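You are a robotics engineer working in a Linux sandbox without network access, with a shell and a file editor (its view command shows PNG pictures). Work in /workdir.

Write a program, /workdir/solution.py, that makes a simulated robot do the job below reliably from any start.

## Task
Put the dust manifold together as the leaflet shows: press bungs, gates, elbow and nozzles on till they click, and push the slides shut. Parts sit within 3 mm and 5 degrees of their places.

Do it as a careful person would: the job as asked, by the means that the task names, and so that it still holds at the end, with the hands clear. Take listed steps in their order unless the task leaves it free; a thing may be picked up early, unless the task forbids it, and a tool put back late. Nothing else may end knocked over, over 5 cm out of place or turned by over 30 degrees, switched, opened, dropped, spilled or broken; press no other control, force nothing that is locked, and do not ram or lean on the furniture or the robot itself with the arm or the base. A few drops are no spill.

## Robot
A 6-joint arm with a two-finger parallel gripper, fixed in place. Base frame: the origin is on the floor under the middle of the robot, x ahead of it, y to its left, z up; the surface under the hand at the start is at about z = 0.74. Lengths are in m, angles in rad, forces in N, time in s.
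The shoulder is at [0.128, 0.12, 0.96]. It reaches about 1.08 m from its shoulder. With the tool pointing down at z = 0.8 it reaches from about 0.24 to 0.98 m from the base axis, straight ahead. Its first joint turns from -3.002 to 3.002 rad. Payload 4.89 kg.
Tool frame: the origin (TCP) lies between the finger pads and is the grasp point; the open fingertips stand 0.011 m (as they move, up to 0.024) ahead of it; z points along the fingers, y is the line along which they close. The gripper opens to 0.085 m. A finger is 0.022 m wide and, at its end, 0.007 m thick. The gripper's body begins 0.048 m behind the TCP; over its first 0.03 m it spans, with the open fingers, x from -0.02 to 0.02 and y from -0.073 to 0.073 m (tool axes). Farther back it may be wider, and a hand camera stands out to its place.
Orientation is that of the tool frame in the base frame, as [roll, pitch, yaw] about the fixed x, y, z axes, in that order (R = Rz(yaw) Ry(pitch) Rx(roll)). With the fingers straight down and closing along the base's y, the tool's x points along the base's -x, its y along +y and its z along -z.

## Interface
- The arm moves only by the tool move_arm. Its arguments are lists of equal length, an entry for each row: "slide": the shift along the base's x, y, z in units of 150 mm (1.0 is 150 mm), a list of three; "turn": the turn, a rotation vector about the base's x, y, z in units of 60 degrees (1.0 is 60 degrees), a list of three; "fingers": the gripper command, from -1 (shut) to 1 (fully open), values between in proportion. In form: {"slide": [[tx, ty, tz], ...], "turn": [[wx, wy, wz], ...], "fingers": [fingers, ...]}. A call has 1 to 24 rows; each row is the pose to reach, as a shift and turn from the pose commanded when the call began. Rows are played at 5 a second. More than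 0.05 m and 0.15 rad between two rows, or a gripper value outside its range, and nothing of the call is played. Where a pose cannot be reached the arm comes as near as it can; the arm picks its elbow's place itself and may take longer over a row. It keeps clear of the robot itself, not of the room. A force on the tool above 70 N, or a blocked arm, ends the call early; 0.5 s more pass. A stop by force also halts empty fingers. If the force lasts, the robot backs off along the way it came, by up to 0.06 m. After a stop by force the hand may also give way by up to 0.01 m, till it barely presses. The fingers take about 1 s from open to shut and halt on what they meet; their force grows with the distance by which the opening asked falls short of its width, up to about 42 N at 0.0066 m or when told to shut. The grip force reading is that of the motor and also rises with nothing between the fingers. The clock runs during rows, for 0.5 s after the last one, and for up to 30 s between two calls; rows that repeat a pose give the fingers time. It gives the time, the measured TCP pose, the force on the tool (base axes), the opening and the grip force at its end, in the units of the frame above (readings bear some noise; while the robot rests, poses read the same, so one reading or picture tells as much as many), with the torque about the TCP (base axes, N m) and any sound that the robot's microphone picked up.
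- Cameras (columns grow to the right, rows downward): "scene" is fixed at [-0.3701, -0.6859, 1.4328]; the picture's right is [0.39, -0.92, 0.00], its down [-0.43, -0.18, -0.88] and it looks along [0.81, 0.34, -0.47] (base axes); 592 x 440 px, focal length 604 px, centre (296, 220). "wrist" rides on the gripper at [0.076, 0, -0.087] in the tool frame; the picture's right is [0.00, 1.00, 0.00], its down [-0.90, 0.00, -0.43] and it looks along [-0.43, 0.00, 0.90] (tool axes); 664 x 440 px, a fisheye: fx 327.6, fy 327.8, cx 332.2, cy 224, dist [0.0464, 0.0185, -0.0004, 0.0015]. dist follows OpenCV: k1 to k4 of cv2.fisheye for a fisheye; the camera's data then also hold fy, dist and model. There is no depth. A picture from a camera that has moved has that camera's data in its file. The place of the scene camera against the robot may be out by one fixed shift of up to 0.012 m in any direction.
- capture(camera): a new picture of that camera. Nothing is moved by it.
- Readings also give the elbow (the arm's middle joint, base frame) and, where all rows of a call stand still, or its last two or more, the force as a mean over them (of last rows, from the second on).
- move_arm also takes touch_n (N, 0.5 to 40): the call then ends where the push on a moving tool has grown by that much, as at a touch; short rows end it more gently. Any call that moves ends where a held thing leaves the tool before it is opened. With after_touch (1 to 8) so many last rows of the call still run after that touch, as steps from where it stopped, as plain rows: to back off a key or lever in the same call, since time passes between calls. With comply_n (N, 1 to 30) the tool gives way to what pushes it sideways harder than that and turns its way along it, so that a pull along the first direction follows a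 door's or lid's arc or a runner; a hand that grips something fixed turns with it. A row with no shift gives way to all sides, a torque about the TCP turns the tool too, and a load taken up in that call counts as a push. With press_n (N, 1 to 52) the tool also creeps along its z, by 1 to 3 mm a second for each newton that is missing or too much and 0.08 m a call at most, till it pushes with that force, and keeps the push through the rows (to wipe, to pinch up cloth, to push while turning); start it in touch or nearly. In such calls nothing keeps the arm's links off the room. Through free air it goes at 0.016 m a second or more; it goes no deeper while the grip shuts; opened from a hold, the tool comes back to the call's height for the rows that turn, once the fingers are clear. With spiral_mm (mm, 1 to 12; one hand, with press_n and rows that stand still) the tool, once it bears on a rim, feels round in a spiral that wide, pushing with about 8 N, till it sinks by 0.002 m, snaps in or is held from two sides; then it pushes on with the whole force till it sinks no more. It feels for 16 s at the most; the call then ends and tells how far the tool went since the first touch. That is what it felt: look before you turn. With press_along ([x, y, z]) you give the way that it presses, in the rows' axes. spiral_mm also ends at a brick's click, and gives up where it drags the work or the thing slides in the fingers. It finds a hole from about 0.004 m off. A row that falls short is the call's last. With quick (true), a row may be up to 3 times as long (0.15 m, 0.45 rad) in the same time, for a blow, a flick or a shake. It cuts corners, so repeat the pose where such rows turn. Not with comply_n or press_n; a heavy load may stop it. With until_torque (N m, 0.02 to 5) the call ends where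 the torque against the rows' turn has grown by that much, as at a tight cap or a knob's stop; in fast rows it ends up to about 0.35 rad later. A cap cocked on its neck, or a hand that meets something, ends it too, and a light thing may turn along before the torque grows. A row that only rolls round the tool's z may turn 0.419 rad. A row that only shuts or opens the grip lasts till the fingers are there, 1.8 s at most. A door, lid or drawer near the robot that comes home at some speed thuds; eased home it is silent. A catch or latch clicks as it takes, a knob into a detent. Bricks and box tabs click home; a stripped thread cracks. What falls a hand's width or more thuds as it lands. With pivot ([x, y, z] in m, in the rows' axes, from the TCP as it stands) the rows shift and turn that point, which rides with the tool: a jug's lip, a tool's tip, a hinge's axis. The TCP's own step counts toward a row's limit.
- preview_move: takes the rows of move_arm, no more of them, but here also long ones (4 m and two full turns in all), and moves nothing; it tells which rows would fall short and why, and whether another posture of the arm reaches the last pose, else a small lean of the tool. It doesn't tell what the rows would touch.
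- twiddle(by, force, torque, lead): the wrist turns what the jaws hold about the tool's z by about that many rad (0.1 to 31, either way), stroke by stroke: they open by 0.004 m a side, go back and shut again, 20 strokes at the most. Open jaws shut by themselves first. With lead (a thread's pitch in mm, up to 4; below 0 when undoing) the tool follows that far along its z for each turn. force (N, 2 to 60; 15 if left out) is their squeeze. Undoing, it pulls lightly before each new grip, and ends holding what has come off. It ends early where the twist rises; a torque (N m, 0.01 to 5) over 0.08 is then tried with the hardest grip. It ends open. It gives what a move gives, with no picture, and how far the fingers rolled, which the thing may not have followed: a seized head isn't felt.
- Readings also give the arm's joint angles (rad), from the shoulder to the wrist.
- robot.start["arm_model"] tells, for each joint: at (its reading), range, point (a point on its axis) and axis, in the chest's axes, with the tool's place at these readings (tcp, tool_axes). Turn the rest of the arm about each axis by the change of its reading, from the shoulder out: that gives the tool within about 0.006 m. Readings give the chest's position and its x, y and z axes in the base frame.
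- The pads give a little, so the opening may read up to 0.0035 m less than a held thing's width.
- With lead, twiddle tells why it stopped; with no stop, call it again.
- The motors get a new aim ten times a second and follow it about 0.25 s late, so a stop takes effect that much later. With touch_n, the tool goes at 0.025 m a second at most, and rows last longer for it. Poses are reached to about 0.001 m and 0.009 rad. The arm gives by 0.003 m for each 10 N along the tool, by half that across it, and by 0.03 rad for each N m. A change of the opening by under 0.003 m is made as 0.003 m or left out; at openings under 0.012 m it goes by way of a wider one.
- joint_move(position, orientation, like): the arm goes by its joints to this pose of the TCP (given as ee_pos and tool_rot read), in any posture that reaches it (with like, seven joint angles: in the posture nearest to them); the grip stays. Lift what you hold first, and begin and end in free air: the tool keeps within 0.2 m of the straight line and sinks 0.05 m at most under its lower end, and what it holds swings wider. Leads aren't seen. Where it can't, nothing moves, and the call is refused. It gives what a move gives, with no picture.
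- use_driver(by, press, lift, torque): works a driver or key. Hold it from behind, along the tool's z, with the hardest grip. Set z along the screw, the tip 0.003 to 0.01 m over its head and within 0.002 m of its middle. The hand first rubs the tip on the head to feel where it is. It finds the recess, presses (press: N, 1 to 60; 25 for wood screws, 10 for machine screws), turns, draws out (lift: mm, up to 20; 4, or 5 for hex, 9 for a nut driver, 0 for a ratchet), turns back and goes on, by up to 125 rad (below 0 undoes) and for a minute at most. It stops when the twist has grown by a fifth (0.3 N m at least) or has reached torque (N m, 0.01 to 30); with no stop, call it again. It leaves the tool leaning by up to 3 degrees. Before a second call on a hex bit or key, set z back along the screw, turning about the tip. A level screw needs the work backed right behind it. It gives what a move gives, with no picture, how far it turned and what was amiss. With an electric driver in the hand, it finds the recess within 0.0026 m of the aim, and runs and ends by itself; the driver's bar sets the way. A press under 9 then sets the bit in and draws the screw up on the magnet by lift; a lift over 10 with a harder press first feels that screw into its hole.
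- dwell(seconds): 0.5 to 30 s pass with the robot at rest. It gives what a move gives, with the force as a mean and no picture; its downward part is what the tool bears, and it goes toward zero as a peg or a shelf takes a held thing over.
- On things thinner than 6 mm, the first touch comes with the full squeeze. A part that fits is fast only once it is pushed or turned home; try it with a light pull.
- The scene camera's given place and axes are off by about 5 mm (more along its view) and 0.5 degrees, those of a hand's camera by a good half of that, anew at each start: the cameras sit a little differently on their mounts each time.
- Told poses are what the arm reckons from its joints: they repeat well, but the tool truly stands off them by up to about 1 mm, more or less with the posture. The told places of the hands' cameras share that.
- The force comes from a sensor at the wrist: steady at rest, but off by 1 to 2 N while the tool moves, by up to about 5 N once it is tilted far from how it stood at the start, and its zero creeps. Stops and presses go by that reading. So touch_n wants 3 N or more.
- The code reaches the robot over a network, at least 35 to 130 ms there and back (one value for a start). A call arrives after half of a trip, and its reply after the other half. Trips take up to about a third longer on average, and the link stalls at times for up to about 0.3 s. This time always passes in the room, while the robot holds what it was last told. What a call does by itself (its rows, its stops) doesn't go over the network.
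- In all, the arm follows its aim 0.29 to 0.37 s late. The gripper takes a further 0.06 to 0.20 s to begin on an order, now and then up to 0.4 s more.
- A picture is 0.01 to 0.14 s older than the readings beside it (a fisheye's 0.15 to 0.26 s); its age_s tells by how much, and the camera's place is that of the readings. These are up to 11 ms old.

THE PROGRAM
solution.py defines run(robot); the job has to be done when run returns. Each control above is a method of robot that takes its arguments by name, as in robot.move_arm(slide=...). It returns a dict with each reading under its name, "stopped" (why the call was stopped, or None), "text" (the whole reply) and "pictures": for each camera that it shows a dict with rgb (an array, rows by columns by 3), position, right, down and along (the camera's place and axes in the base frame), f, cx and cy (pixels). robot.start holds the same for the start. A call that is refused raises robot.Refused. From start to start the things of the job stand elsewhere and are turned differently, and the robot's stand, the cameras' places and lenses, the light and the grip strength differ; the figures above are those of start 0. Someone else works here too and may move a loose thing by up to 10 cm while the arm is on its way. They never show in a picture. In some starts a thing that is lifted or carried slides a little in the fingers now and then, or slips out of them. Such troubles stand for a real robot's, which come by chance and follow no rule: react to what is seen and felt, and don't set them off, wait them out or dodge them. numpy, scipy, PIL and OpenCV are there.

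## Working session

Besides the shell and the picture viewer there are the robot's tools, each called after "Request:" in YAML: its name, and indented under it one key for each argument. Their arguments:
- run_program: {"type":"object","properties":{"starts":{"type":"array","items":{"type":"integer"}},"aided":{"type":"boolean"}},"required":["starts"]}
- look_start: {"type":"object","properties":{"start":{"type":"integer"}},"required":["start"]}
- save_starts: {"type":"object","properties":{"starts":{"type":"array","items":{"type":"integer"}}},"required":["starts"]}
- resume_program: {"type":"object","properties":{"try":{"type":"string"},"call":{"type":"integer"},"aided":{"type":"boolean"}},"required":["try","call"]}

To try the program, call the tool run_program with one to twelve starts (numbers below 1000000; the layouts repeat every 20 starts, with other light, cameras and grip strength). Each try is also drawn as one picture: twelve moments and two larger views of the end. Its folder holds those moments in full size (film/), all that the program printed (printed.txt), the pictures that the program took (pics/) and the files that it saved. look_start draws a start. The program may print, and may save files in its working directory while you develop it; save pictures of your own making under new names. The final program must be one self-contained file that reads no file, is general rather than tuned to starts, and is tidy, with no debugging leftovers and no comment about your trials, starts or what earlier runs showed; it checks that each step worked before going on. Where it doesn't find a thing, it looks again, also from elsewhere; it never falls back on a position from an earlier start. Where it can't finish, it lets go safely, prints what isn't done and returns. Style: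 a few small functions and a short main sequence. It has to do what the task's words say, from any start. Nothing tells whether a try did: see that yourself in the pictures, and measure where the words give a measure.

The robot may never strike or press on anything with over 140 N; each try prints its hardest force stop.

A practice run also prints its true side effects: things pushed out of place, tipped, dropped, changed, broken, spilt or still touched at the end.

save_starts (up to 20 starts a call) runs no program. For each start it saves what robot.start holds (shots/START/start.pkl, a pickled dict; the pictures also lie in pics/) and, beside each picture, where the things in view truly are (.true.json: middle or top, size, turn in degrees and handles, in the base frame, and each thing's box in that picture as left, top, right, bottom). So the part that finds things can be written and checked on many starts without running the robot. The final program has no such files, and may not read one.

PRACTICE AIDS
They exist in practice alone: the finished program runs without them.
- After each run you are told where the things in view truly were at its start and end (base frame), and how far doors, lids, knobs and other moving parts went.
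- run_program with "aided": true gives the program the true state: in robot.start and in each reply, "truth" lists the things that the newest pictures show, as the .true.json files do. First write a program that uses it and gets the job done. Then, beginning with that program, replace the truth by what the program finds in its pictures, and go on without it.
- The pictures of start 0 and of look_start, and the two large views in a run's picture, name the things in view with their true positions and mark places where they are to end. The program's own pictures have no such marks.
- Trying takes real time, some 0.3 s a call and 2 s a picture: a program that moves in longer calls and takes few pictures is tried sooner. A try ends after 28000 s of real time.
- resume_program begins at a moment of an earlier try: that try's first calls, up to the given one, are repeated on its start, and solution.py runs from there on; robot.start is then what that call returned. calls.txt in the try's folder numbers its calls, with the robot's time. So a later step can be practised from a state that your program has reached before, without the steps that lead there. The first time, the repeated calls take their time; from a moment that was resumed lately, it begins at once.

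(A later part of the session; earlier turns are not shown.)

Request:
run_program:
  starts: [120,121,122,123,124,125,126,127,128,129,130,131]

```text
start 120: the program ran to its end; ended at 718 s after 434 calls; force stops 0; side effects: none; picture: runs/040_start120/film.png
truly, at the start (base frame, m): sealing ring middle [0.718, -0.158, 0.763], turned -135.0 degrees; sealing ring middle [0.659, -0.218, 0.763], turned -135.0 degrees; sealing ring middle [0.6, -0.277, 0.763], turned -135.0 degrees; sealing ring middle [0.54, -0.337, 0.763], turned -135.0 degrees; gate slide middle [0.975, -0.119, 0.768], turned -135.0 degrees; gate slide middle [0.901, -0.045, 0.768], turned -135.0 degrees; gate slide middle [0.826, 0.029, 0.768], turned -135.0 degrees; red gate middle [0.852, -0.124, 0.779], turned -135.0 degrees; red hose nozzle middle [0.569, -0.534, 0.789], turned -135.0 degrees; blue gate middle [0.788, -0.06, 0.779], turned -135.0 degrees; blue hose nozzle middle [0.513, -0.477, 0.789], turned -135.0 degrees; yellow gate middle [0.916, -0.187, 0.779], turned -135.0 degrees; yellow hose nozzle middle [0.456, -0.421, 0.789], turned -135.0 degrees; pipe elbow middle [0.493, -0.585, 0.797], turned 135.0 degrees; bung middle [0.424, -0.516, 0.772], turned -135.0 degrees; bung middle [0.371, -0.463, 0.772], turned -135.0 degrees
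truly, at the end (base frame, m): sealing ring middle [0.607, -0.405, 0.813], turned -137.0 degrees; sealing ring middle [0.667, -0.345, 0.813], turned -141.0 degrees; sealing ring middle [0.726, -0.285, 0.813], turned -138.0 degrees; sealing ring middle [0.786, -0.226, 0.813], turned -138.0 degrees; gate slide middle [0.663, -0.341, 0.844], turned -134.0 degrees; gate slide middle [0.722, -0.281, 0.844], turned -135.0 degrees; gate slide middle [0.781, -0.222, 0.844], turned -135.0 degrees; red gate middle [0.786, -0.226, 0.838], turned -135.0 degrees; red hose nozzle middle [0.786, -0.226, 0.874], turned -135.0 degrees; blue gate middle [0.727, -0.286, 0.838], turned -135.0 degrees; blue hose nozzle middle [0.727, -0.286, 0.874], turned -126.0 degrees; yellow gate middle [0.667, -0.345, 0.838], turned -134.0 degrees; yellow hose nozzle middle [0.667, -0.345, 0.874], turned -135.0 degrees; pipe elbow middle [0.603, -0.41, 0.855], turned -135.0 degrees; bung middle [0.737, -0.356, 0.811], turned -135.0 degrees; bung middle [0.797, -0.296, 0.811], turned -135.0 degrees
The manifold is put together.

start 121: the program ran to its end; ended at 725 s after 431 calls; force stops 0; side effects: none; picture: runs/040_start121/film.png
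truly, at the start (base frame, m): sealing ring middle [0.683, -0.123, 0.763], turned -135.0 degrees; sealing ring middle [0.624, -0.183, 0.763], turned -135.0 degrees; sealing ring middle [0.564, -0.242, 0.763], turned -135.0 degrees; sealing ring middle [0.505, -0.301, 0.763], turned -135.0 degrees; gate slide middle [0.939, -0.084, 0.768], turned -135.0 degrees; gate slide middle [0.865, -0.01, 0.768], turned -135.0 degrees; gate slide middle [0.791, 0.065, 0.768], turned -135.0 degrees; red gate middle [0.817, -0.089, 0.779], turned -135.0 degrees; red hose nozzle middle [0.534, -0.499, 0.789], turned -135.0 degrees; blue gate middle [0.753, -0.025, 0.779], turned -135.0 degrees; blue hose nozzle middle [0.477, -0.442, 0.789], turned -135.0 degrees; yellow gate middle [0.88, -0.152, 0.779], turned -135.0 degrees; yellow hose nozzle middle [0.421, -0.385, 0.789], turned -135.0 degrees; pipe elbow middle [0.458, -0.55, 0.797], turned 135.0 degrees; bung middle [0.389, -0.481, 0.772], turned -135.0 degrees; bung middle [0.336, -0.428, 0.772], turned -135.0 degrees
truly, at the end (base frame, m): sealing ring middle [0.573, -0.37, 0.813], turned -136.0 degrees; sealing ring middle [0.633, -0.309, 0.813], turned -142.0 degrees; sealing ring middle [0.692, -0.251, 0.813], turned -138.0 degrees; sealing ring middle [0.751, -0.192, 0.813], turned -131.0 degrees; gate slide middle [0.688, -0.246, 0.844], turned -135.0 degrees; gate slide middle [0.747, -0.187, 0.844], turned -135.0 degrees; gate slide middle [0.628, -0.305, 0.844], turned -135.0 degrees; red gate middle [0.752, -0.192, 0.838], turned -135.0 degrees; red hose nozzle middle [0.752, -0.192, 0.874], turned -136.0 degrees; blue gate middle [0.692, -0.251, 0.838], turned -135.0 degrees; blue hose nozzle middle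 [0.692, -0.251, 0.874], turned -135.0 degrees; yellow gate middle [0.633, -0.31, 0.838], turned -135.0 degrees; yellow hose nozzle middle [0.633, -0.31, 0.874], turned -134.0 degrees; pipe elbow middle [0.568, -0.375, 0.855], turned -135.0 degrees; bung middle [0.703, -0.321, 0.811], turned -135.0 degrees; bung middle [0.762, -0.262, 0.811], turned -135.0 degrees
The manifold is put together.

start 122: the program ran to its end; ended at 861 s after 492 calls; force stops 0; side effects: none; picture: runs/040_start122/film.png
truly, at the start (base frame, m): sealing ring middle [0.824, -0.123, 0.763], turned -135.0 degrees; sealing ring middle [0.765, -0.182, 0.763], turned -135.0 degrees; sealing ring middle [0.706, -0.242, 0.763], turned -135.0 degrees; sealing ring middle [0.646, -0.301, 0.763], turned -135.0 degrees; gate slide middle [1.081, -0.084, 0.768], turned -135.0 degrees; gate slide middle [1.007, -0.01, 0.768], turned -135.0 degrees; gate slide middle [0.932, 0.065, 0.768], turned -135.0 degrees; red gate middle [0.958, -0.088, 0.779], turned -135.0 degrees; red hose nozzle middle [0.675, -0.499, 0.789], turned -135.0 degrees; blue gate middle [0.894, -0.025, 0.779], turned -135.0 degrees; blue hose nozzle middle [0.619, -0.442, 0.789], turned -135.0 degrees; yellow gate middle [1.022, -0.152, 0.779], turned -135.0 degrees; yellow hose nozzle middle [0.562, -0.385, 0.789], turned -135.0 degrees; pipe elbow middle [0.599, -0.55, 0.797], turned 135.0 degrees; bung middle [0.53, -0.481, 0.772], turned -135.0 degrees; bung middle [0.477, -0.428, 0.772], turned -135.0 degrees
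truly, at the end (base frame, m): sealing ring middle [0.715, -0.37, 0.813], turned -134.0 degrees; sealing ring middle [0.774, -0.31, 0.813], turned -132.0 degrees; sealing ring middle [0.834, -0.251, 0.813], turned -132.0 degrees; sealing ring middle [0.893, -0.192, 0.813], turned -138.0 degrees; gate slide middle [0.77, -0.305, 0.844], turned -135.0 degrees; gate slide middle [0.829, -0.246, 0.844], turned -135.0 degrees; gate slide middle [0.889, -0.187, 0.844], turned -135.0 degrees; red gate middle [0.893, -0.191, 0.838], turned -135.0 degrees; red hose nozzle middle [0.893, -0.191, 0.874], turned -135.0 degrees; blue gate middle [0.834, -0.251, 0.838], turned -135.0 degrees; blue hose nozzle middle [0.834, -0.251, 0.874], turned -134.0 degrees; yellow gate middle [0.775, -0.31, 0.838], turned -135.0 degrees; yellow hose nozzle middle [0.775, -0.31, 0.874], turned -135.0 degrees; pipe elbow middle [0.71, -0.375, 0.855], turned -135.0 degrees; bung middle [0.845, -0.321, 0.811], turned -135.0 degrees; bung middle [0.904, -0.261, 0.811], turned -135.0 degrees
blue gate: it has moved
The manifold is put together.

start 123: the program ran to its end; ended at 690 s after 408 calls; force stops 0; side effects: none; picture: runs/040_start123/film.png
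truly, at the start (base frame, m): sealing ring middle [0.683, -0.194, 0.763], turned -135.0 degrees; sealing ring middle [0.624, -0.253, 0.763], turned -135.0 degrees; sealing ring middle [0.564, -0.313, 0.763], turned -135.0 degrees; sealing ring middle [0.505, -0.372, 0.763], turned -135.0 degrees; gate slide middle [0.939, -0.155, 0.768], turned -135.0 degrees; gate slide middle [0.865, -0.08, 0.768], turned -135.0 degrees; gate slide middle [0.791, -0.006, 0.768], turned -135.0 degrees; red gate middle [0.817, -0.159, 0.779], turned -135.0 degrees; red hose nozzle middle [0.534, -0.569, 0.789], turned -135.0 degrees; blue gate middle [0.753, -0.096, 0.779], turned -135.0 degrees; blue hose nozzle middle [0.477, -0.513, 0.789], turned -135.0 degrees; yellow gate middle [0.88, -0.223, 0.779], turned -135.0 degrees; yellow hose nozzle middle [0.421, -0.456, 0.789], turned -135.0 degrees; pipe elbow middle [0.458, -0.62, 0.797], turned 135.0 degrees; bung middle [0.389, -0.552, 0.772], turned -135.0 degrees; bung middle [0.336, -0.499, 0.772], turned -135.0 degrees
truly, at the end (base frame, m): sealing ring middle [0.572, -0.441, 0.813], turned -132.0 degrees; sealing ring middle [0.632, -0.381, 0.813], turned -131.0 degrees; sealing ring middle [0.691, -0.321, 0.813], turned -133.0 degrees; sealing ring middle [0.751, -0.262, 0.813], turned -135.0 degrees; gate slide middle [0.628, -0.376, 0.844], turned -135.0 degrees; gate slide middle [0.687, -0.317, 0.844], turned -135.0 degrees; gate slide middle [0.747, -0.258, 0.844], turned -135.0 degrees; red gate middle [0.751, -0.262, 0.838], turned -135.0 degrees; red hose nozzle middle [0.751, -0.262, 0.874], turned -135.0 degrees; blue gate middle [0.692, -0.322, 0.838], turned -135.0 degrees; blue hose nozzle middle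 [0.692, -0.322, 0.874], turned -135.0 degrees; yellow gate middle [0.632, -0.381, 0.838], turned -135.0 degrees; yellow hose nozzle middle [0.632, -0.381, 0.874], turned -135.0 degrees; pipe elbow middle [0.567, -0.446, 0.855], turned -135.0 degrees; bung middle [0.702, -0.392, 0.811], turned -135.0 degrees; bung middle [0.762, -0.332, 0.811], turned -135.0 degrees
The manifold is put together.

start 124: the program ran to its end; ended at 889 s after 504 calls; force stops 0; side effects: none; picture: runs/040_start124/film.png
truly, at the start (base frame, m): sealing ring middle [0.86, -0.159, 0.763], turned -135.0 degrees; sealing ring middle [0.8, -0.218, 0.763], turned -135.0 degrees; sealing ring middle [0.741, -0.277, 0.763], turned -135.0 degrees; sealing ring middle [0.682, -0.337, 0.763], turned -135.0 degrees; gate slide middle [1.116, -0.119, 0.768], turned -135.0 degrees; gate slide middle [1.042, -0.045, 0.768], turned -135.0 degrees; gate slide middle [0.968, 0.029, 0.768], turned -135.0 degrees; red gate middle [0.993, -0.124, 0.779], turned -135.0 degrees; red hose nozzle middle [0.711, -0.534, 0.789], turned -135.0 degrees; blue gate middle [0.93, -0.06, 0.779], turned -135.0 degrees; blue hose nozzle middle [0.654, -0.477, 0.789], turned -135.0 degrees; yellow gate middle [1.057, -0.188, 0.779], turned -135.0 degrees; yellow hose nozzle middle [0.597, -0.421, 0.789], turned -135.0 degrees; pipe elbow middle [0.634, -0.585, 0.797], turned 135.0 degrees; bung middle [0.566, -0.516, 0.772], turned -135.0 degrees; bung middle [0.513, -0.463, 0.772], turned -135.0 degrees
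truly, at the end (base frame, m): sealing ring middle [0.75, -0.405, 0.813], turned -133.0 degrees; sealing ring middle [0.81, -0.345, 0.813], turned -134.0 degrees; sealing ring middle [0.869, -0.286, 0.813], turned -133.0 degrees; sealing ring middle [0.929, -0.227, 0.813], turned -130.0 degrees; gate slide middle [0.806, -0.341, 0.844], turned -135.0 degrees; gate slide middle [0.865, -0.281, 0.844], turned -135.0 degrees; gate slide middle [0.924, -0.222, 0.844], turned -135.0 degrees; red gate middle [0.929, -0.227, 0.838], turned -135.0 degrees; red hose nozzle middle [0.929, -0.227, 0.874], turned -164.0 degrees; blue gate middle [0.869, -0.286, 0.838], turned -135.0 degrees; blue hose nozzle middle [0.869, -0.286, 0.874], turned -135.0 degrees; yellow gate middle [0.81, -0.346, 0.838], turned -135.0 degrees; yellow hose nozzle middle [0.81, -0.346, 0.874], turned -135.0 degrees; pipe elbow middle [0.745, -0.411, 0.855], turned -135.0 degrees; bung middle [0.88, -0.356, 0.811], turned -135.0 degrees; bung middle [0.939, -0.297, 0.811], turned -135.0 degrees
red nozzle: it has moved
The manifold is put together.

start 125: the program ran to its end; ended at 701 s after 419 calls; force stops 0; side effects: none; picture: runs/040_start125/film.png
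truly, at the start (base frame, m): sealing ring middle [0.683, -0.123, 0.763], turned -135.0 degrees; sealing ring middle [0.624, -0.183, 0.763], turned -135.0 degrees; sealing ring middle [0.564, -0.242, 0.763], turned -135.0 degrees; sealing ring middle [0.505, -0.301, 0.763], turned -135.0 degrees; gate slide middle [0.939, -0.084, 0.768], turned -135.0 degrees; gate slide middle [0.865, -0.01, 0.768], turned -135.0 degrees; gate slide middle [0.791, 0.065, 0.768], turned -135.0 degrees; red gate middle [0.817, -0.089, 0.779], turned -135.0 degrees; red hose nozzle middle [0.534, -0.499, 0.789], turned -135.0 degrees; blue gate middle [0.753, -0.025, 0.779], turned -135.0 degrees; blue hose nozzle middle [0.477, -0.442, 0.789], turned -135.0 degrees; yellow gate middle [0.88, -0.152, 0.779], turned -135.0 degrees; yellow hose nozzle middle [0.421, -0.385, 0.789], turned -135.0 degrees; pipe elbow middle [0.458, -0.55, 0.797], turned 135.0 degrees; bung middle [0.389, -0.481, 0.772], turned -135.0 degrees; bung middle [0.336, -0.428, 0.772], turned -135.0 degrees
truly, at the end (base frame, m): sealing ring middle [0.574, -0.37, 0.813], turned -129.0 degrees; sealing ring middle [0.633, -0.31, 0.813], turned -135.0 degrees; sealing ring middle [0.693, -0.251, 0.813], turned -127.0 degrees; sealing ring middle [0.752, -0.192, 0.813], turned -132.0 degrees; gate slide middle [0.629, -0.305, 0.844], turned -135.0 degrees; gate slide middle [0.688, -0.246, 0.844], turned -135.0 degrees; gate slide middle [0.748, -0.187, 0.844], turned -135.0 degrees; red gate middle [0.752, -0.191, 0.838], turned -135.0 degrees; red hose nozzle middle [0.752, -0.191, 0.874], turned -135.0 degrees; blue gate middle [0.693, -0.251, 0.838], turned -135.0 degrees; blue hose nozzle middle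 [0.693, -0.251, 0.874], turned -135.0 degrees; yellow gate middle [0.633, -0.31, 0.838], turned -135.0 degrees; yellow hose nozzle middle [0.633, -0.31, 0.874], turned -135.0 degrees; pipe elbow middle [0.568, -0.375, 0.855], turned -135.0 degrees; bung middle [0.703, -0.321, 0.811], turned -135.0 degrees; bung middle [0.763, -0.261, 0.811], turned -135.0 degrees
The manifold is put together.

start 126: the program ran to its end; ended at 851 s after 518 calls; force stops 0; side effects: none; picture: runs/040_start126/film.png
truly, at the start (base frame, m): sealing ring middle [0.86, -0.158, 0.763], turned -135.0 degrees; sealing ring middle [0.8, -0.218, 0.763], turned -135.0 degrees; sealing ring middle [0.741, -0.277, 0.763], turned -135.0 degrees; sealing ring middle [0.682, -0.337, 0.763], turned -135.0 degrees; gate slide middle [1.116, -0.119, 0.768], turned -135.0 degrees; gate slide middle [1.042, -0.045, 0.768], turned -135.0 degrees; gate slide middle [0.968, 0.029, 0.768], turned -135.0 degrees; red gate middle [0.993, -0.124, 0.779], turned -135.0 degrees; red hose nozzle middle [0.711, -0.534, 0.789], turned -135.0 degrees; blue gate middle [0.93, -0.06, 0.779], turned -135.0 degrees; blue hose nozzle middle [0.654, -0.477, 0.789], turned -135.0 degrees; yellow gate middle [1.057, -0.187, 0.779], turned -135.0 degrees; yellow hose nozzle middle [0.598, -0.421, 0.789], turned -135.0 degrees; pipe elbow middle [0.634, -0.585, 0.797], turned 135.0 degrees; bung middle [0.566, -0.516, 0.772], turned -135.0 degrees; bung middle [0.513, -0.463, 0.772], turned -135.0 degrees
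truly, at the end (base frame, m): sealing ring middle [0.751, -0.405, 0.813], turned -145.0 degrees; sealing ring middle [0.811, -0.346, 0.813], turned -138.0 degrees; sealing ring middle [0.87, -0.286, 0.813], turned -140.0 degrees; sealing ring middle [0.929, -0.226, 0.813], turned -140.0 degrees; gate slide middle [0.806, -0.341, 0.844], turned -135.0 degrees; gate slide middle [0.865, -0.281, 0.844], turned -135.0 degrees; gate slide middle [0.924, -0.222, 0.844], turned -135.0 degrees; red gate middle [0.929, -0.227, 0.838], turned -135.0 degrees; red hose nozzle middle [0.929, -0.227, 0.874], turned -135.0 degrees; blue gate middle [0.869, -0.286, 0.838], turned -135.0 degrees; blue hose nozzle middle [0.869, -0.286, 0.874], turned -129.0 degrees; yellow gate middle [0.81, -0.345, 0.838], turned -135.0 degrees; yellow hose nozzle middle [0.81, -0.345, 0.874], turned -136.0 degrees; pipe elbow middle [0.745, -0.41, 0.855], turned -135.0 degrees; bung middle [0.88, -0.356, 0.811], turned -135.0 degrees; bung middle [0.939, -0.297, 0.811], turned -148.0 degrees
ring: the arm stopped in row 9: the held thing left the tool; the commanded pose is now the measured one
yellow nozzle: the arm stopped in row 6: the held thing left the tool; the commanded pose is now the measured one
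The manifold is put together.

start 127: the program ran to its end; ended at 734 s after 420 calls; force stops 0; side effects: none; picture: runs/040_start127/film.png
truly, at the start (base frame, m): sealing ring middle [0.754, -0.194, 0.763], turned -135.0 degrees; sealing ring middle [0.694, -0.253, 0.763], turned -135.0 degrees; sealing ring middle [0.635, -0.313, 0.763], turned -135.0 degrees; sealing ring middle [0.576, -0.372, 0.763], turned -135.0 degrees; gate slide middle [1.01, -0.155, 0.768], turned -135.0 degrees; gate slide middle [0.936, -0.08, 0.768], turned -135.0 degrees; gate slide middle [0.862, -0.006, 0.768], turned -135.0 degrees; red gate middle [0.887, -0.159, 0.779], turned -135.0 degrees; red hose nozzle middle [0.605, -0.569, 0.789], turned -135.0 degrees; blue gate middle [0.824, -0.095, 0.779], turned -135.0 degrees; blue hose nozzle middle [0.548, -0.513, 0.789], turned -135.0 degrees; yellow gate middle [0.951, -0.223, 0.779], turned -135.0 degrees; yellow hose nozzle middle [0.491, -0.456, 0.789], turned -135.0 degrees; pipe elbow middle [0.528, -0.62, 0.797], turned 135.0 degrees; bung middle [0.46, -0.552, 0.772], turned -135.0 degrees; bung middle [0.407, -0.499, 0.772], turned -135.0 degrees
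truly, at the end (base frame, m): sealing ring middle [0.645, -0.44, 0.813], turned -139.0 degrees; sealing ring middle [0.703, -0.381, 0.813], turned -139.0 degrees; sealing ring middle [0.763, -0.322, 0.813], turned -137.0 degrees; sealing ring middle [0.822, -0.262, 0.813], turned -139.0 degrees; gate slide middle [0.699, -0.376, 0.844], turned -135.0 degrees; gate slide middle [0.759, -0.317, 0.844], turned -135.0 degrees; gate slide middle [0.818, -0.258, 0.844], turned -135.0 degrees; red gate middle [0.822, -0.262, 0.838], turned -135.0 degrees; red hose nozzle middle [0.822, -0.262, 0.874], turned -135.0 degrees; blue gate middle [0.763, -0.322, 0.838], turned -135.0 degrees; blue hose nozzle middle [0.763, -0.322, 0.874], turned -135.0 degrees; yellow gate middle [0.704, -0.381, 0.838], turned -135.0 degrees; yellow hose nozzle middle [0.704, -0.381, 0.874], turned -135.0 degrees; pipe elbow middle [0.639, -0.446, 0.855], turned -135.0 degrees; bung middle [0.774, -0.392, 0.811], turned -135.0 degrees; bung middle [0.833, -0.332, 0.811], turned -135.0 degrees
The manifold is put together.

start 128: the program ran to its end; ended at 797 s after 454 calls; force stops 0; side effects: none; picture: runs/040_start128/film.png
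truly, at the start (base frame, m): sealing ring middle [0.718, -0.159, 0.763], turned -135.0 degrees; sealing ring middle [0.659, -0.218, 0.763], turned -135.0 degrees; sealing ring middle [0.6, -0.277, 0.763], turned -135.0 degrees; sealing ring middle [0.54, -0.337, 0.763], turned -135.0 degrees; gate slide middle [0.975, -0.119, 0.768], turned -135.0 degrees; gate slide middle [0.9, -0.045, 0.768], turned -135.0 degrees; gate slide middle [0.826, 0.029, 0.768], turned -135.0 degrees; red gate middle [0.852, -0.124, 0.779], turned -135.0 degrees; red hose nozzle middle [0.569, -0.534, 0.789], turned -135.0 degrees; blue gate middle [0.788, -0.06, 0.779], turned -135.0 degrees; blue hose nozzle middle [0.513, -0.477, 0.789], turned -135.0 degrees; yellow gate middle [0.916, -0.188, 0.779], turned -135.0 degrees; yellow hose nozzle middle [0.456, -0.421, 0.789], turned -135.0 degrees; pipe elbow middle [0.493, -0.585, 0.797], turned 135.0 degrees; bung middle [0.424, -0.516, 0.772], turned -135.0 degrees; bung middle [0.371, -0.463, 0.772], turned -135.0 degrees
truly, at the end (base frame, m): sealing ring middle [0.607, -0.405, 0.813], turned -138.0 degrees; sealing ring middle [0.667, -0.346, 0.813], turned -137.0 degrees; sealing ring middle [0.727, -0.286, 0.813], turned -168.0 degrees; sealing ring middle [0.786, -0.227, 0.813], turned -140.0 degrees; gate slide middle [0.663, -0.341, 0.844], turned -135.0 degrees; gate slide middle [0.722, -0.282, 0.844], turned -135.0 degrees; gate slide middle [0.782, -0.223, 0.844], turned -135.0 degrees; red gate middle [0.787, -0.227, 0.838], turned -135.0 degrees; red hose nozzle middle [0.787, -0.227, 0.874], turned -135.0 degrees; blue gate middle [0.727, -0.286, 0.838], turned -135.0 degrees; blue hose nozzle middle [0.727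, -0.286, 0.874], turned -136.0 degrees; yellow gate middle [0.667, -0.346, 0.838], turned -135.0 degrees; yellow hose nozzle middle [0.667, -0.346, 0.874], turned -136.0 degrees; pipe elbow middle [0.602, -0.41, 0.855], turned -135.0 degrees; bung middle [0.737, -0.357, 0.811], turned -135.0 degrees; bung middle [0.797, -0.297, 0.811], turned -135.0 degrees
ring: the arm stopped in row 5: the held thing left the tool; the commanded pose is now the measured one
The manifold is put together.

start 129: the program ran to its end; ended at 829 s after 476 calls; force stops 0; side effects: none; picture: runs/040_start129/film.png
truly, at the start (base frame, m): sealing ring middle [0.824, -0.053, 0.763], turned -135.0 degrees; sealing ring middle [0.765, -0.112, 0.763], turned -135.0 degrees; sealing ring middle [0.706, -0.171, 0.763], turned -135.0 degrees; sealing ring middle [0.646, -0.231, 0.763], turned -135.0 degrees; gate slide middle [1.081, -0.013, 0.768], turned -135.0 degrees; gate slide middle [1.007, 0.061, 0.768], turned -135.0 degrees; gate slide middle [0.932, 0.135, 0.768], turned -135.0 degrees; red gate middle [0.958, -0.018, 0.779], turned -135.0 degrees; red hose nozzle middle [0.675, -0.428, 0.789], turned -135.0 degrees; blue gate middle [0.894, 0.046, 0.779], turned -135.0 degrees; blue hose nozzle middle [0.619, -0.371, 0.789], turned -135.0 degrees; yellow gate middle [1.022, -0.082, 0.779], turned -135.0 degrees; yellow hose nozzle middle [0.562, -0.315, 0.789], turned -135.0 degrees; pipe elbow middle [0.599, -0.479, 0.797], turned 135.0 degrees; bung middle [0.53, -0.41, 0.772], turned -135.0 degrees; bung middle [0.477, -0.357, 0.772], turned -135.0 degrees
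truly, at the end (base frame, m): sealing ring middle [0.714, -0.299, 0.813], turned -140.0 degrees; sealing ring middle [0.892, -0.122, 0.813], turned -138.0 degrees; gate slide middle [0.769, -0.235, 0.844], turned -135.0 degrees; gate slide middle [0.829, -0.176, 0.844], turned -135.0 degrees; gate slide middle [0.888, -0.117, 0.844], turned -135.0 degrees; red gate middle [0.893, -0.121, 0.838], turned -135.0 degrees; red hose nozzle middle [0.893, -0.121, 0.874], turned -135.0 degrees; blue gate middle [0.833, -0.18, 0.838], turned -135.0 degrees; blue hose nozzle middle [0.833, -0.18, 0.874], turned -135.0 degrees; yellow gate middle [0.774, -0.24, 0.838], turned -135.0 degrees; yellow hose nozzle middle [0.774, -0.24, 0.874], turned -135.0 degrees; pipe elbow middle [0.709, -0.304, 0.855], turned -135.0 degrees; bung middle [0.844, -0.25, 0.811], turned -135.0 degrees; bung middle [0.903, -0.191, 0.811], turned -135.0 degrees; manifold box middle [0.821, -0.227, 0.795], turned -135.0 degrees; dust manifold kit board middle [0.771, -0.177, 0.754], turned -135.0 degrees
The manifold is put together.

start 130: the program ran to its end; ended at 811 s after 482 calls; force stops 0; side effects: none; picture: runs/040_start130/film.png
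truly, at the start (base frame, m): sealing ring middle [0.683, -0.123, 0.763], turned -135.0 degrees; sealing ring middle [0.624, -0.183, 0.763], turned -135.0 degrees; sealing ring middle [0.564, -0.242, 0.763], turned -135.0 degrees; sealing ring middle [0.505, -0.301, 0.763], turned -135.0 degrees; gate slide middle [0.939, -0.084, 0.768], turned -135.0 degrees; gate slide middle [0.791, 0.065, 0.768], turned -135.0 degrees; red gate middle [0.817, -0.089, 0.779], turned -135.0 degrees; red hose nozzle middle [0.534, -0.499, 0.789], turned -135.0 degrees; blue gate middle [0.753, -0.025, 0.779], turned -135.0 degrees; blue hose nozzle middle [0.477, -0.442, 0.789], turned -135.0 degrees; yellow gate middle [0.88, -0.152, 0.779], turned -135.0 degrees; yellow hose nozzle middle [0.421, -0.385, 0.789], turned -135.0 degrees; pipe elbow middle [0.458, -0.55, 0.797], turned 135.0 degrees; bung middle [0.389, -0.481, 0.772], turned -135.0 degrees; bung middle [0.336, -0.428, 0.772], turned -135.0 degrees; manifold box middle [0.679, -0.297, 0.795], turned -135.0 degrees
truly, at the end (base frame, m): sealing ring middle [0.573, -0.369, 0.813], turned -135.0 degrees; sealing ring middle [0.633, -0.31, 0.813], turned -140.0 degrees; sealing ring middle [0.693, -0.25, 0.813], turned -139.0 degrees; sealing ring middle [0.752, -0.19, 0.813], turned -144.0 degrees; gate slide middle [0.629, -0.305, 0.844], turned -135.0 degrees; gate slide middle [0.688, -0.246, 0.844], turned -135.0 degrees; gate slide middle [0.748, -0.186, 0.844], turned -135.0 degrees; red gate middle [0.752, -0.191, 0.838], turned -135.0 degrees; red hose nozzle middle [0.752, -0.191, 0.874], turned -136.0 degrees; blue gate middle [0.693, -0.25, 0.838], turned -135.0 degrees; blue hose nozzle middle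 [0.693, -0.25, 0.874], turned -128.0 degrees; yellow gate middle [0.633, -0.31, 0.838], turned -135.0 degrees; yellow hose nozzle middle [0.633, -0.31, 0.874], turned -135.0 degrees; pipe elbow middle [0.568, -0.375, 0.855], turned -135.0 degrees; bung middle [0.703, -0.32, 0.811], turned -135.0 degrees; bung middle [0.763, -0.261, 0.811], turned -135.0 degrees
slide: the arm stopped in row 7: the held thing left the tool; the commanded pose is now the measured one
slide: it does not sit as it should
slide: the arm stopped in row 3: the held thing left the tool; the commanded pose is now the measured one
slide: it does not sit as it should
The manifold is put together.

start 131: the program ran to its end; ended at 773 s after 450 calls; force stops 0; side effects: none; picture: runs/040_start131/film.png
truly, at the start (base frame, m): sealing ring middle [0.789, -0.158, 0.763], turned -135.0 degrees; sealing ring middle [0.73, -0.218, 0.763], turned -135.0 degrees; sealing ring middle [0.67, -0.277, 0.763], turned -135.0 degrees; sealing ring middle [0.611, -0.337, 0.763], turned -135.0 degrees; gate slide middle [1.045, -0.119, 0.768], turned -135.0 degrees; gate slide middle [0.971, -0.045, 0.768], turned -135.0 degrees; gate slide middle [0.897, 0.029, 0.768], turned -135.0 degrees; red gate middle [0.923, -0.124, 0.779], turned -135.0 degrees; red hose nozzle middle [0.64, -0.534, 0.789], turned -135.0 degrees; blue gate middle [0.859, -0.06, 0.779], turned -135.0 degrees; blue hose nozzle middle [0.583, -0.477, 0.789], turned -135.0 degrees; yellow gate middle [0.986, -0.187, 0.779], turned -135.0 degrees; yellow hose nozzle middle [0.527, -0.421, 0.789], turned -135.0 degrees; pipe elbow middle [0.564, -0.585, 0.797], turned 135.0 degrees; bung middle [0.495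, -0.516, 0.772], turned -135.0 degrees; bung middle [0.442, -0.463, 0.772], turned -135.0 degrees
truly, at the end (base frame, m): sealing ring middle [0.679, -0.405, 0.813], turned -140.0 degrees; sealing ring middle [0.739, -0.345, 0.813], turned -135.0 degrees; sealing ring middle [0.799, -0.286, 0.813], turned -131.0 degrees; sealing ring middle [0.858, -0.226, 0.813], turned -135.0 degrees; gate slide middle [0.795, -0.281, 0.844], turned -135.0 degrees; gate slide middle [0.854, -0.222, 0.844], turned -135.0 degrees; gate slide middle [0.735, -0.34, 0.844], turned -135.0 degrees; red gate middle [0.858, -0.226, 0.838], turned -135.0 degrees; red hose nozzle middle [0.858, -0.226, 0.874], turned -135.0 degrees; blue gate middle [0.799, -0.286, 0.838], turned -135.0 degrees; blue hose nozzle middle [0.799, -0.286, 0.874], turned -136.0 degrees; yellow gate middle [0.739, -0.345, 0.838], turned -135.0 degrees; yellow hose nozzle middle [0.739, -0.345, 0.874], turned -135.0 degrees; pipe elbow middle [0.674, -0.41, 0.855], turned -135.0 degrees; bung middle [0.809, -0.356, 0.811], turned -135.0 degrees; bung middle [0.869, -0.296, 0.811], turned -132.0 degrees
bung: it has moved
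The manifold is put together.
```

View /workdir/runs/040_start129/film.png

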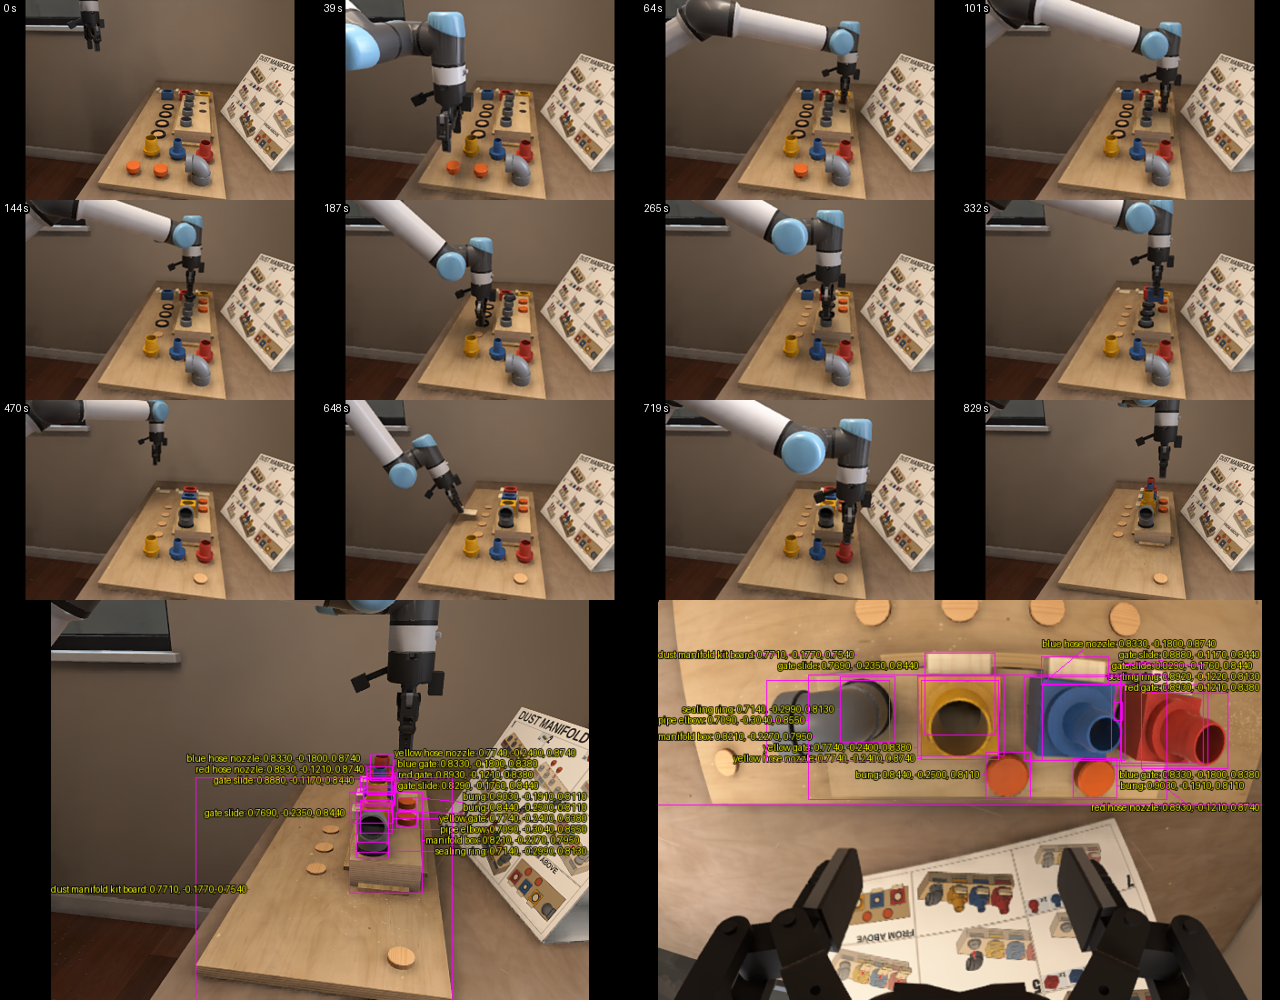

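```bash
cd /workdir && ls runs/040_start129 runs/040_start129/film; ls runs/040_start129/pics | grep -c png; ls runs/040_start129/pics | grep png | tr '\n' ' ' | cut -c1-900; head -5 runs/040_start129/calls.txt | cut -c1-200
```

```text
runs/040_start129:
calls.txt
film
film.png
pics
printed.txt
solution.py

runs/040_start129/film:
00_0s.png
01_39s.png
02_64s.png
03_101s.png
04_144s.png
05_187s.png
06_265s.png
07_332s.png
08_470s.png
09_648s.png
10_719s.png
11_829s.png
100
000_scene.png 000_wrist.png 003_wrist.png 005_wrist.png 008_wrist.png 010_wrist.png 018_wrist.png 021_wrist.png 023_wrist.png 026_wrist.png 030_wrist.png 038_wrist.png 041_wrist.png 051_wrist.png 054_wrist.png 058_wrist.png 065_wrist.png 069_wrist.png 079_wrist.png 082_wrist.png 086_wrist.png 095_wrist.png 099_wrist.png 108_wrist.png 110_wrist.png 119_wrist.png 121_wrist.png 125_wrist.png 134_wrist.png 137_wrist.png 146_wrist.png 148_wrist.png 152_wrist.png 161_wrist.png 164_wrist.png 173_wrist.png 175_wrist.png 179_wrist.png 187_wrist.png 191_wrist.png 199_wrist.png 202_wrist.png 205_wrist.png 211_wrist.png 215_wrist.png 224_wrist.png 226_wrist.png 229_wrist.png 236_wrist.png 239_wrist.png 247_wrist.png 250_wrist.png 253_wrist.png 265_wrist.png 267_wrist.png 270_wrist.png 277_wrist.png 280_wrist.png 287_wrist.png 290_wrist.png 293_wrist.png 299_wrist.png 303_wrist.png 311_wrist.png 313_
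1 6.0 s move_arm
2 6.1 s capture
3 10.6 s move_arm
4 10.7 s capture
5 16.3 s move_arm
```

```bash
cd /workdir && python3 - <<'E'
from PIL import Image
ims=[Image.open(f'runs/040_start129/pics/{n}_wrist.png').convert('RGB') for n in (173,175,199,202)]
w,h=ims[0].size
s=Image.new('RGB',(2*w,2*h))
for i,m in enumerate(ims): s.paste(m,((i%2)*w,(i//2)*h))
s.save('v/a.png')
E
md5sum solution.py final_b.py runs/040_start129/solution.py
```

```text
ff8bf69cb45845ee06d07753b9c94870  solution.py
ff8bf69cb45845ee06d07753b9c94870  final_b.py
ff8bf69cb45845ee06d07753b9c94870  runs/040_start129/solution.py
```

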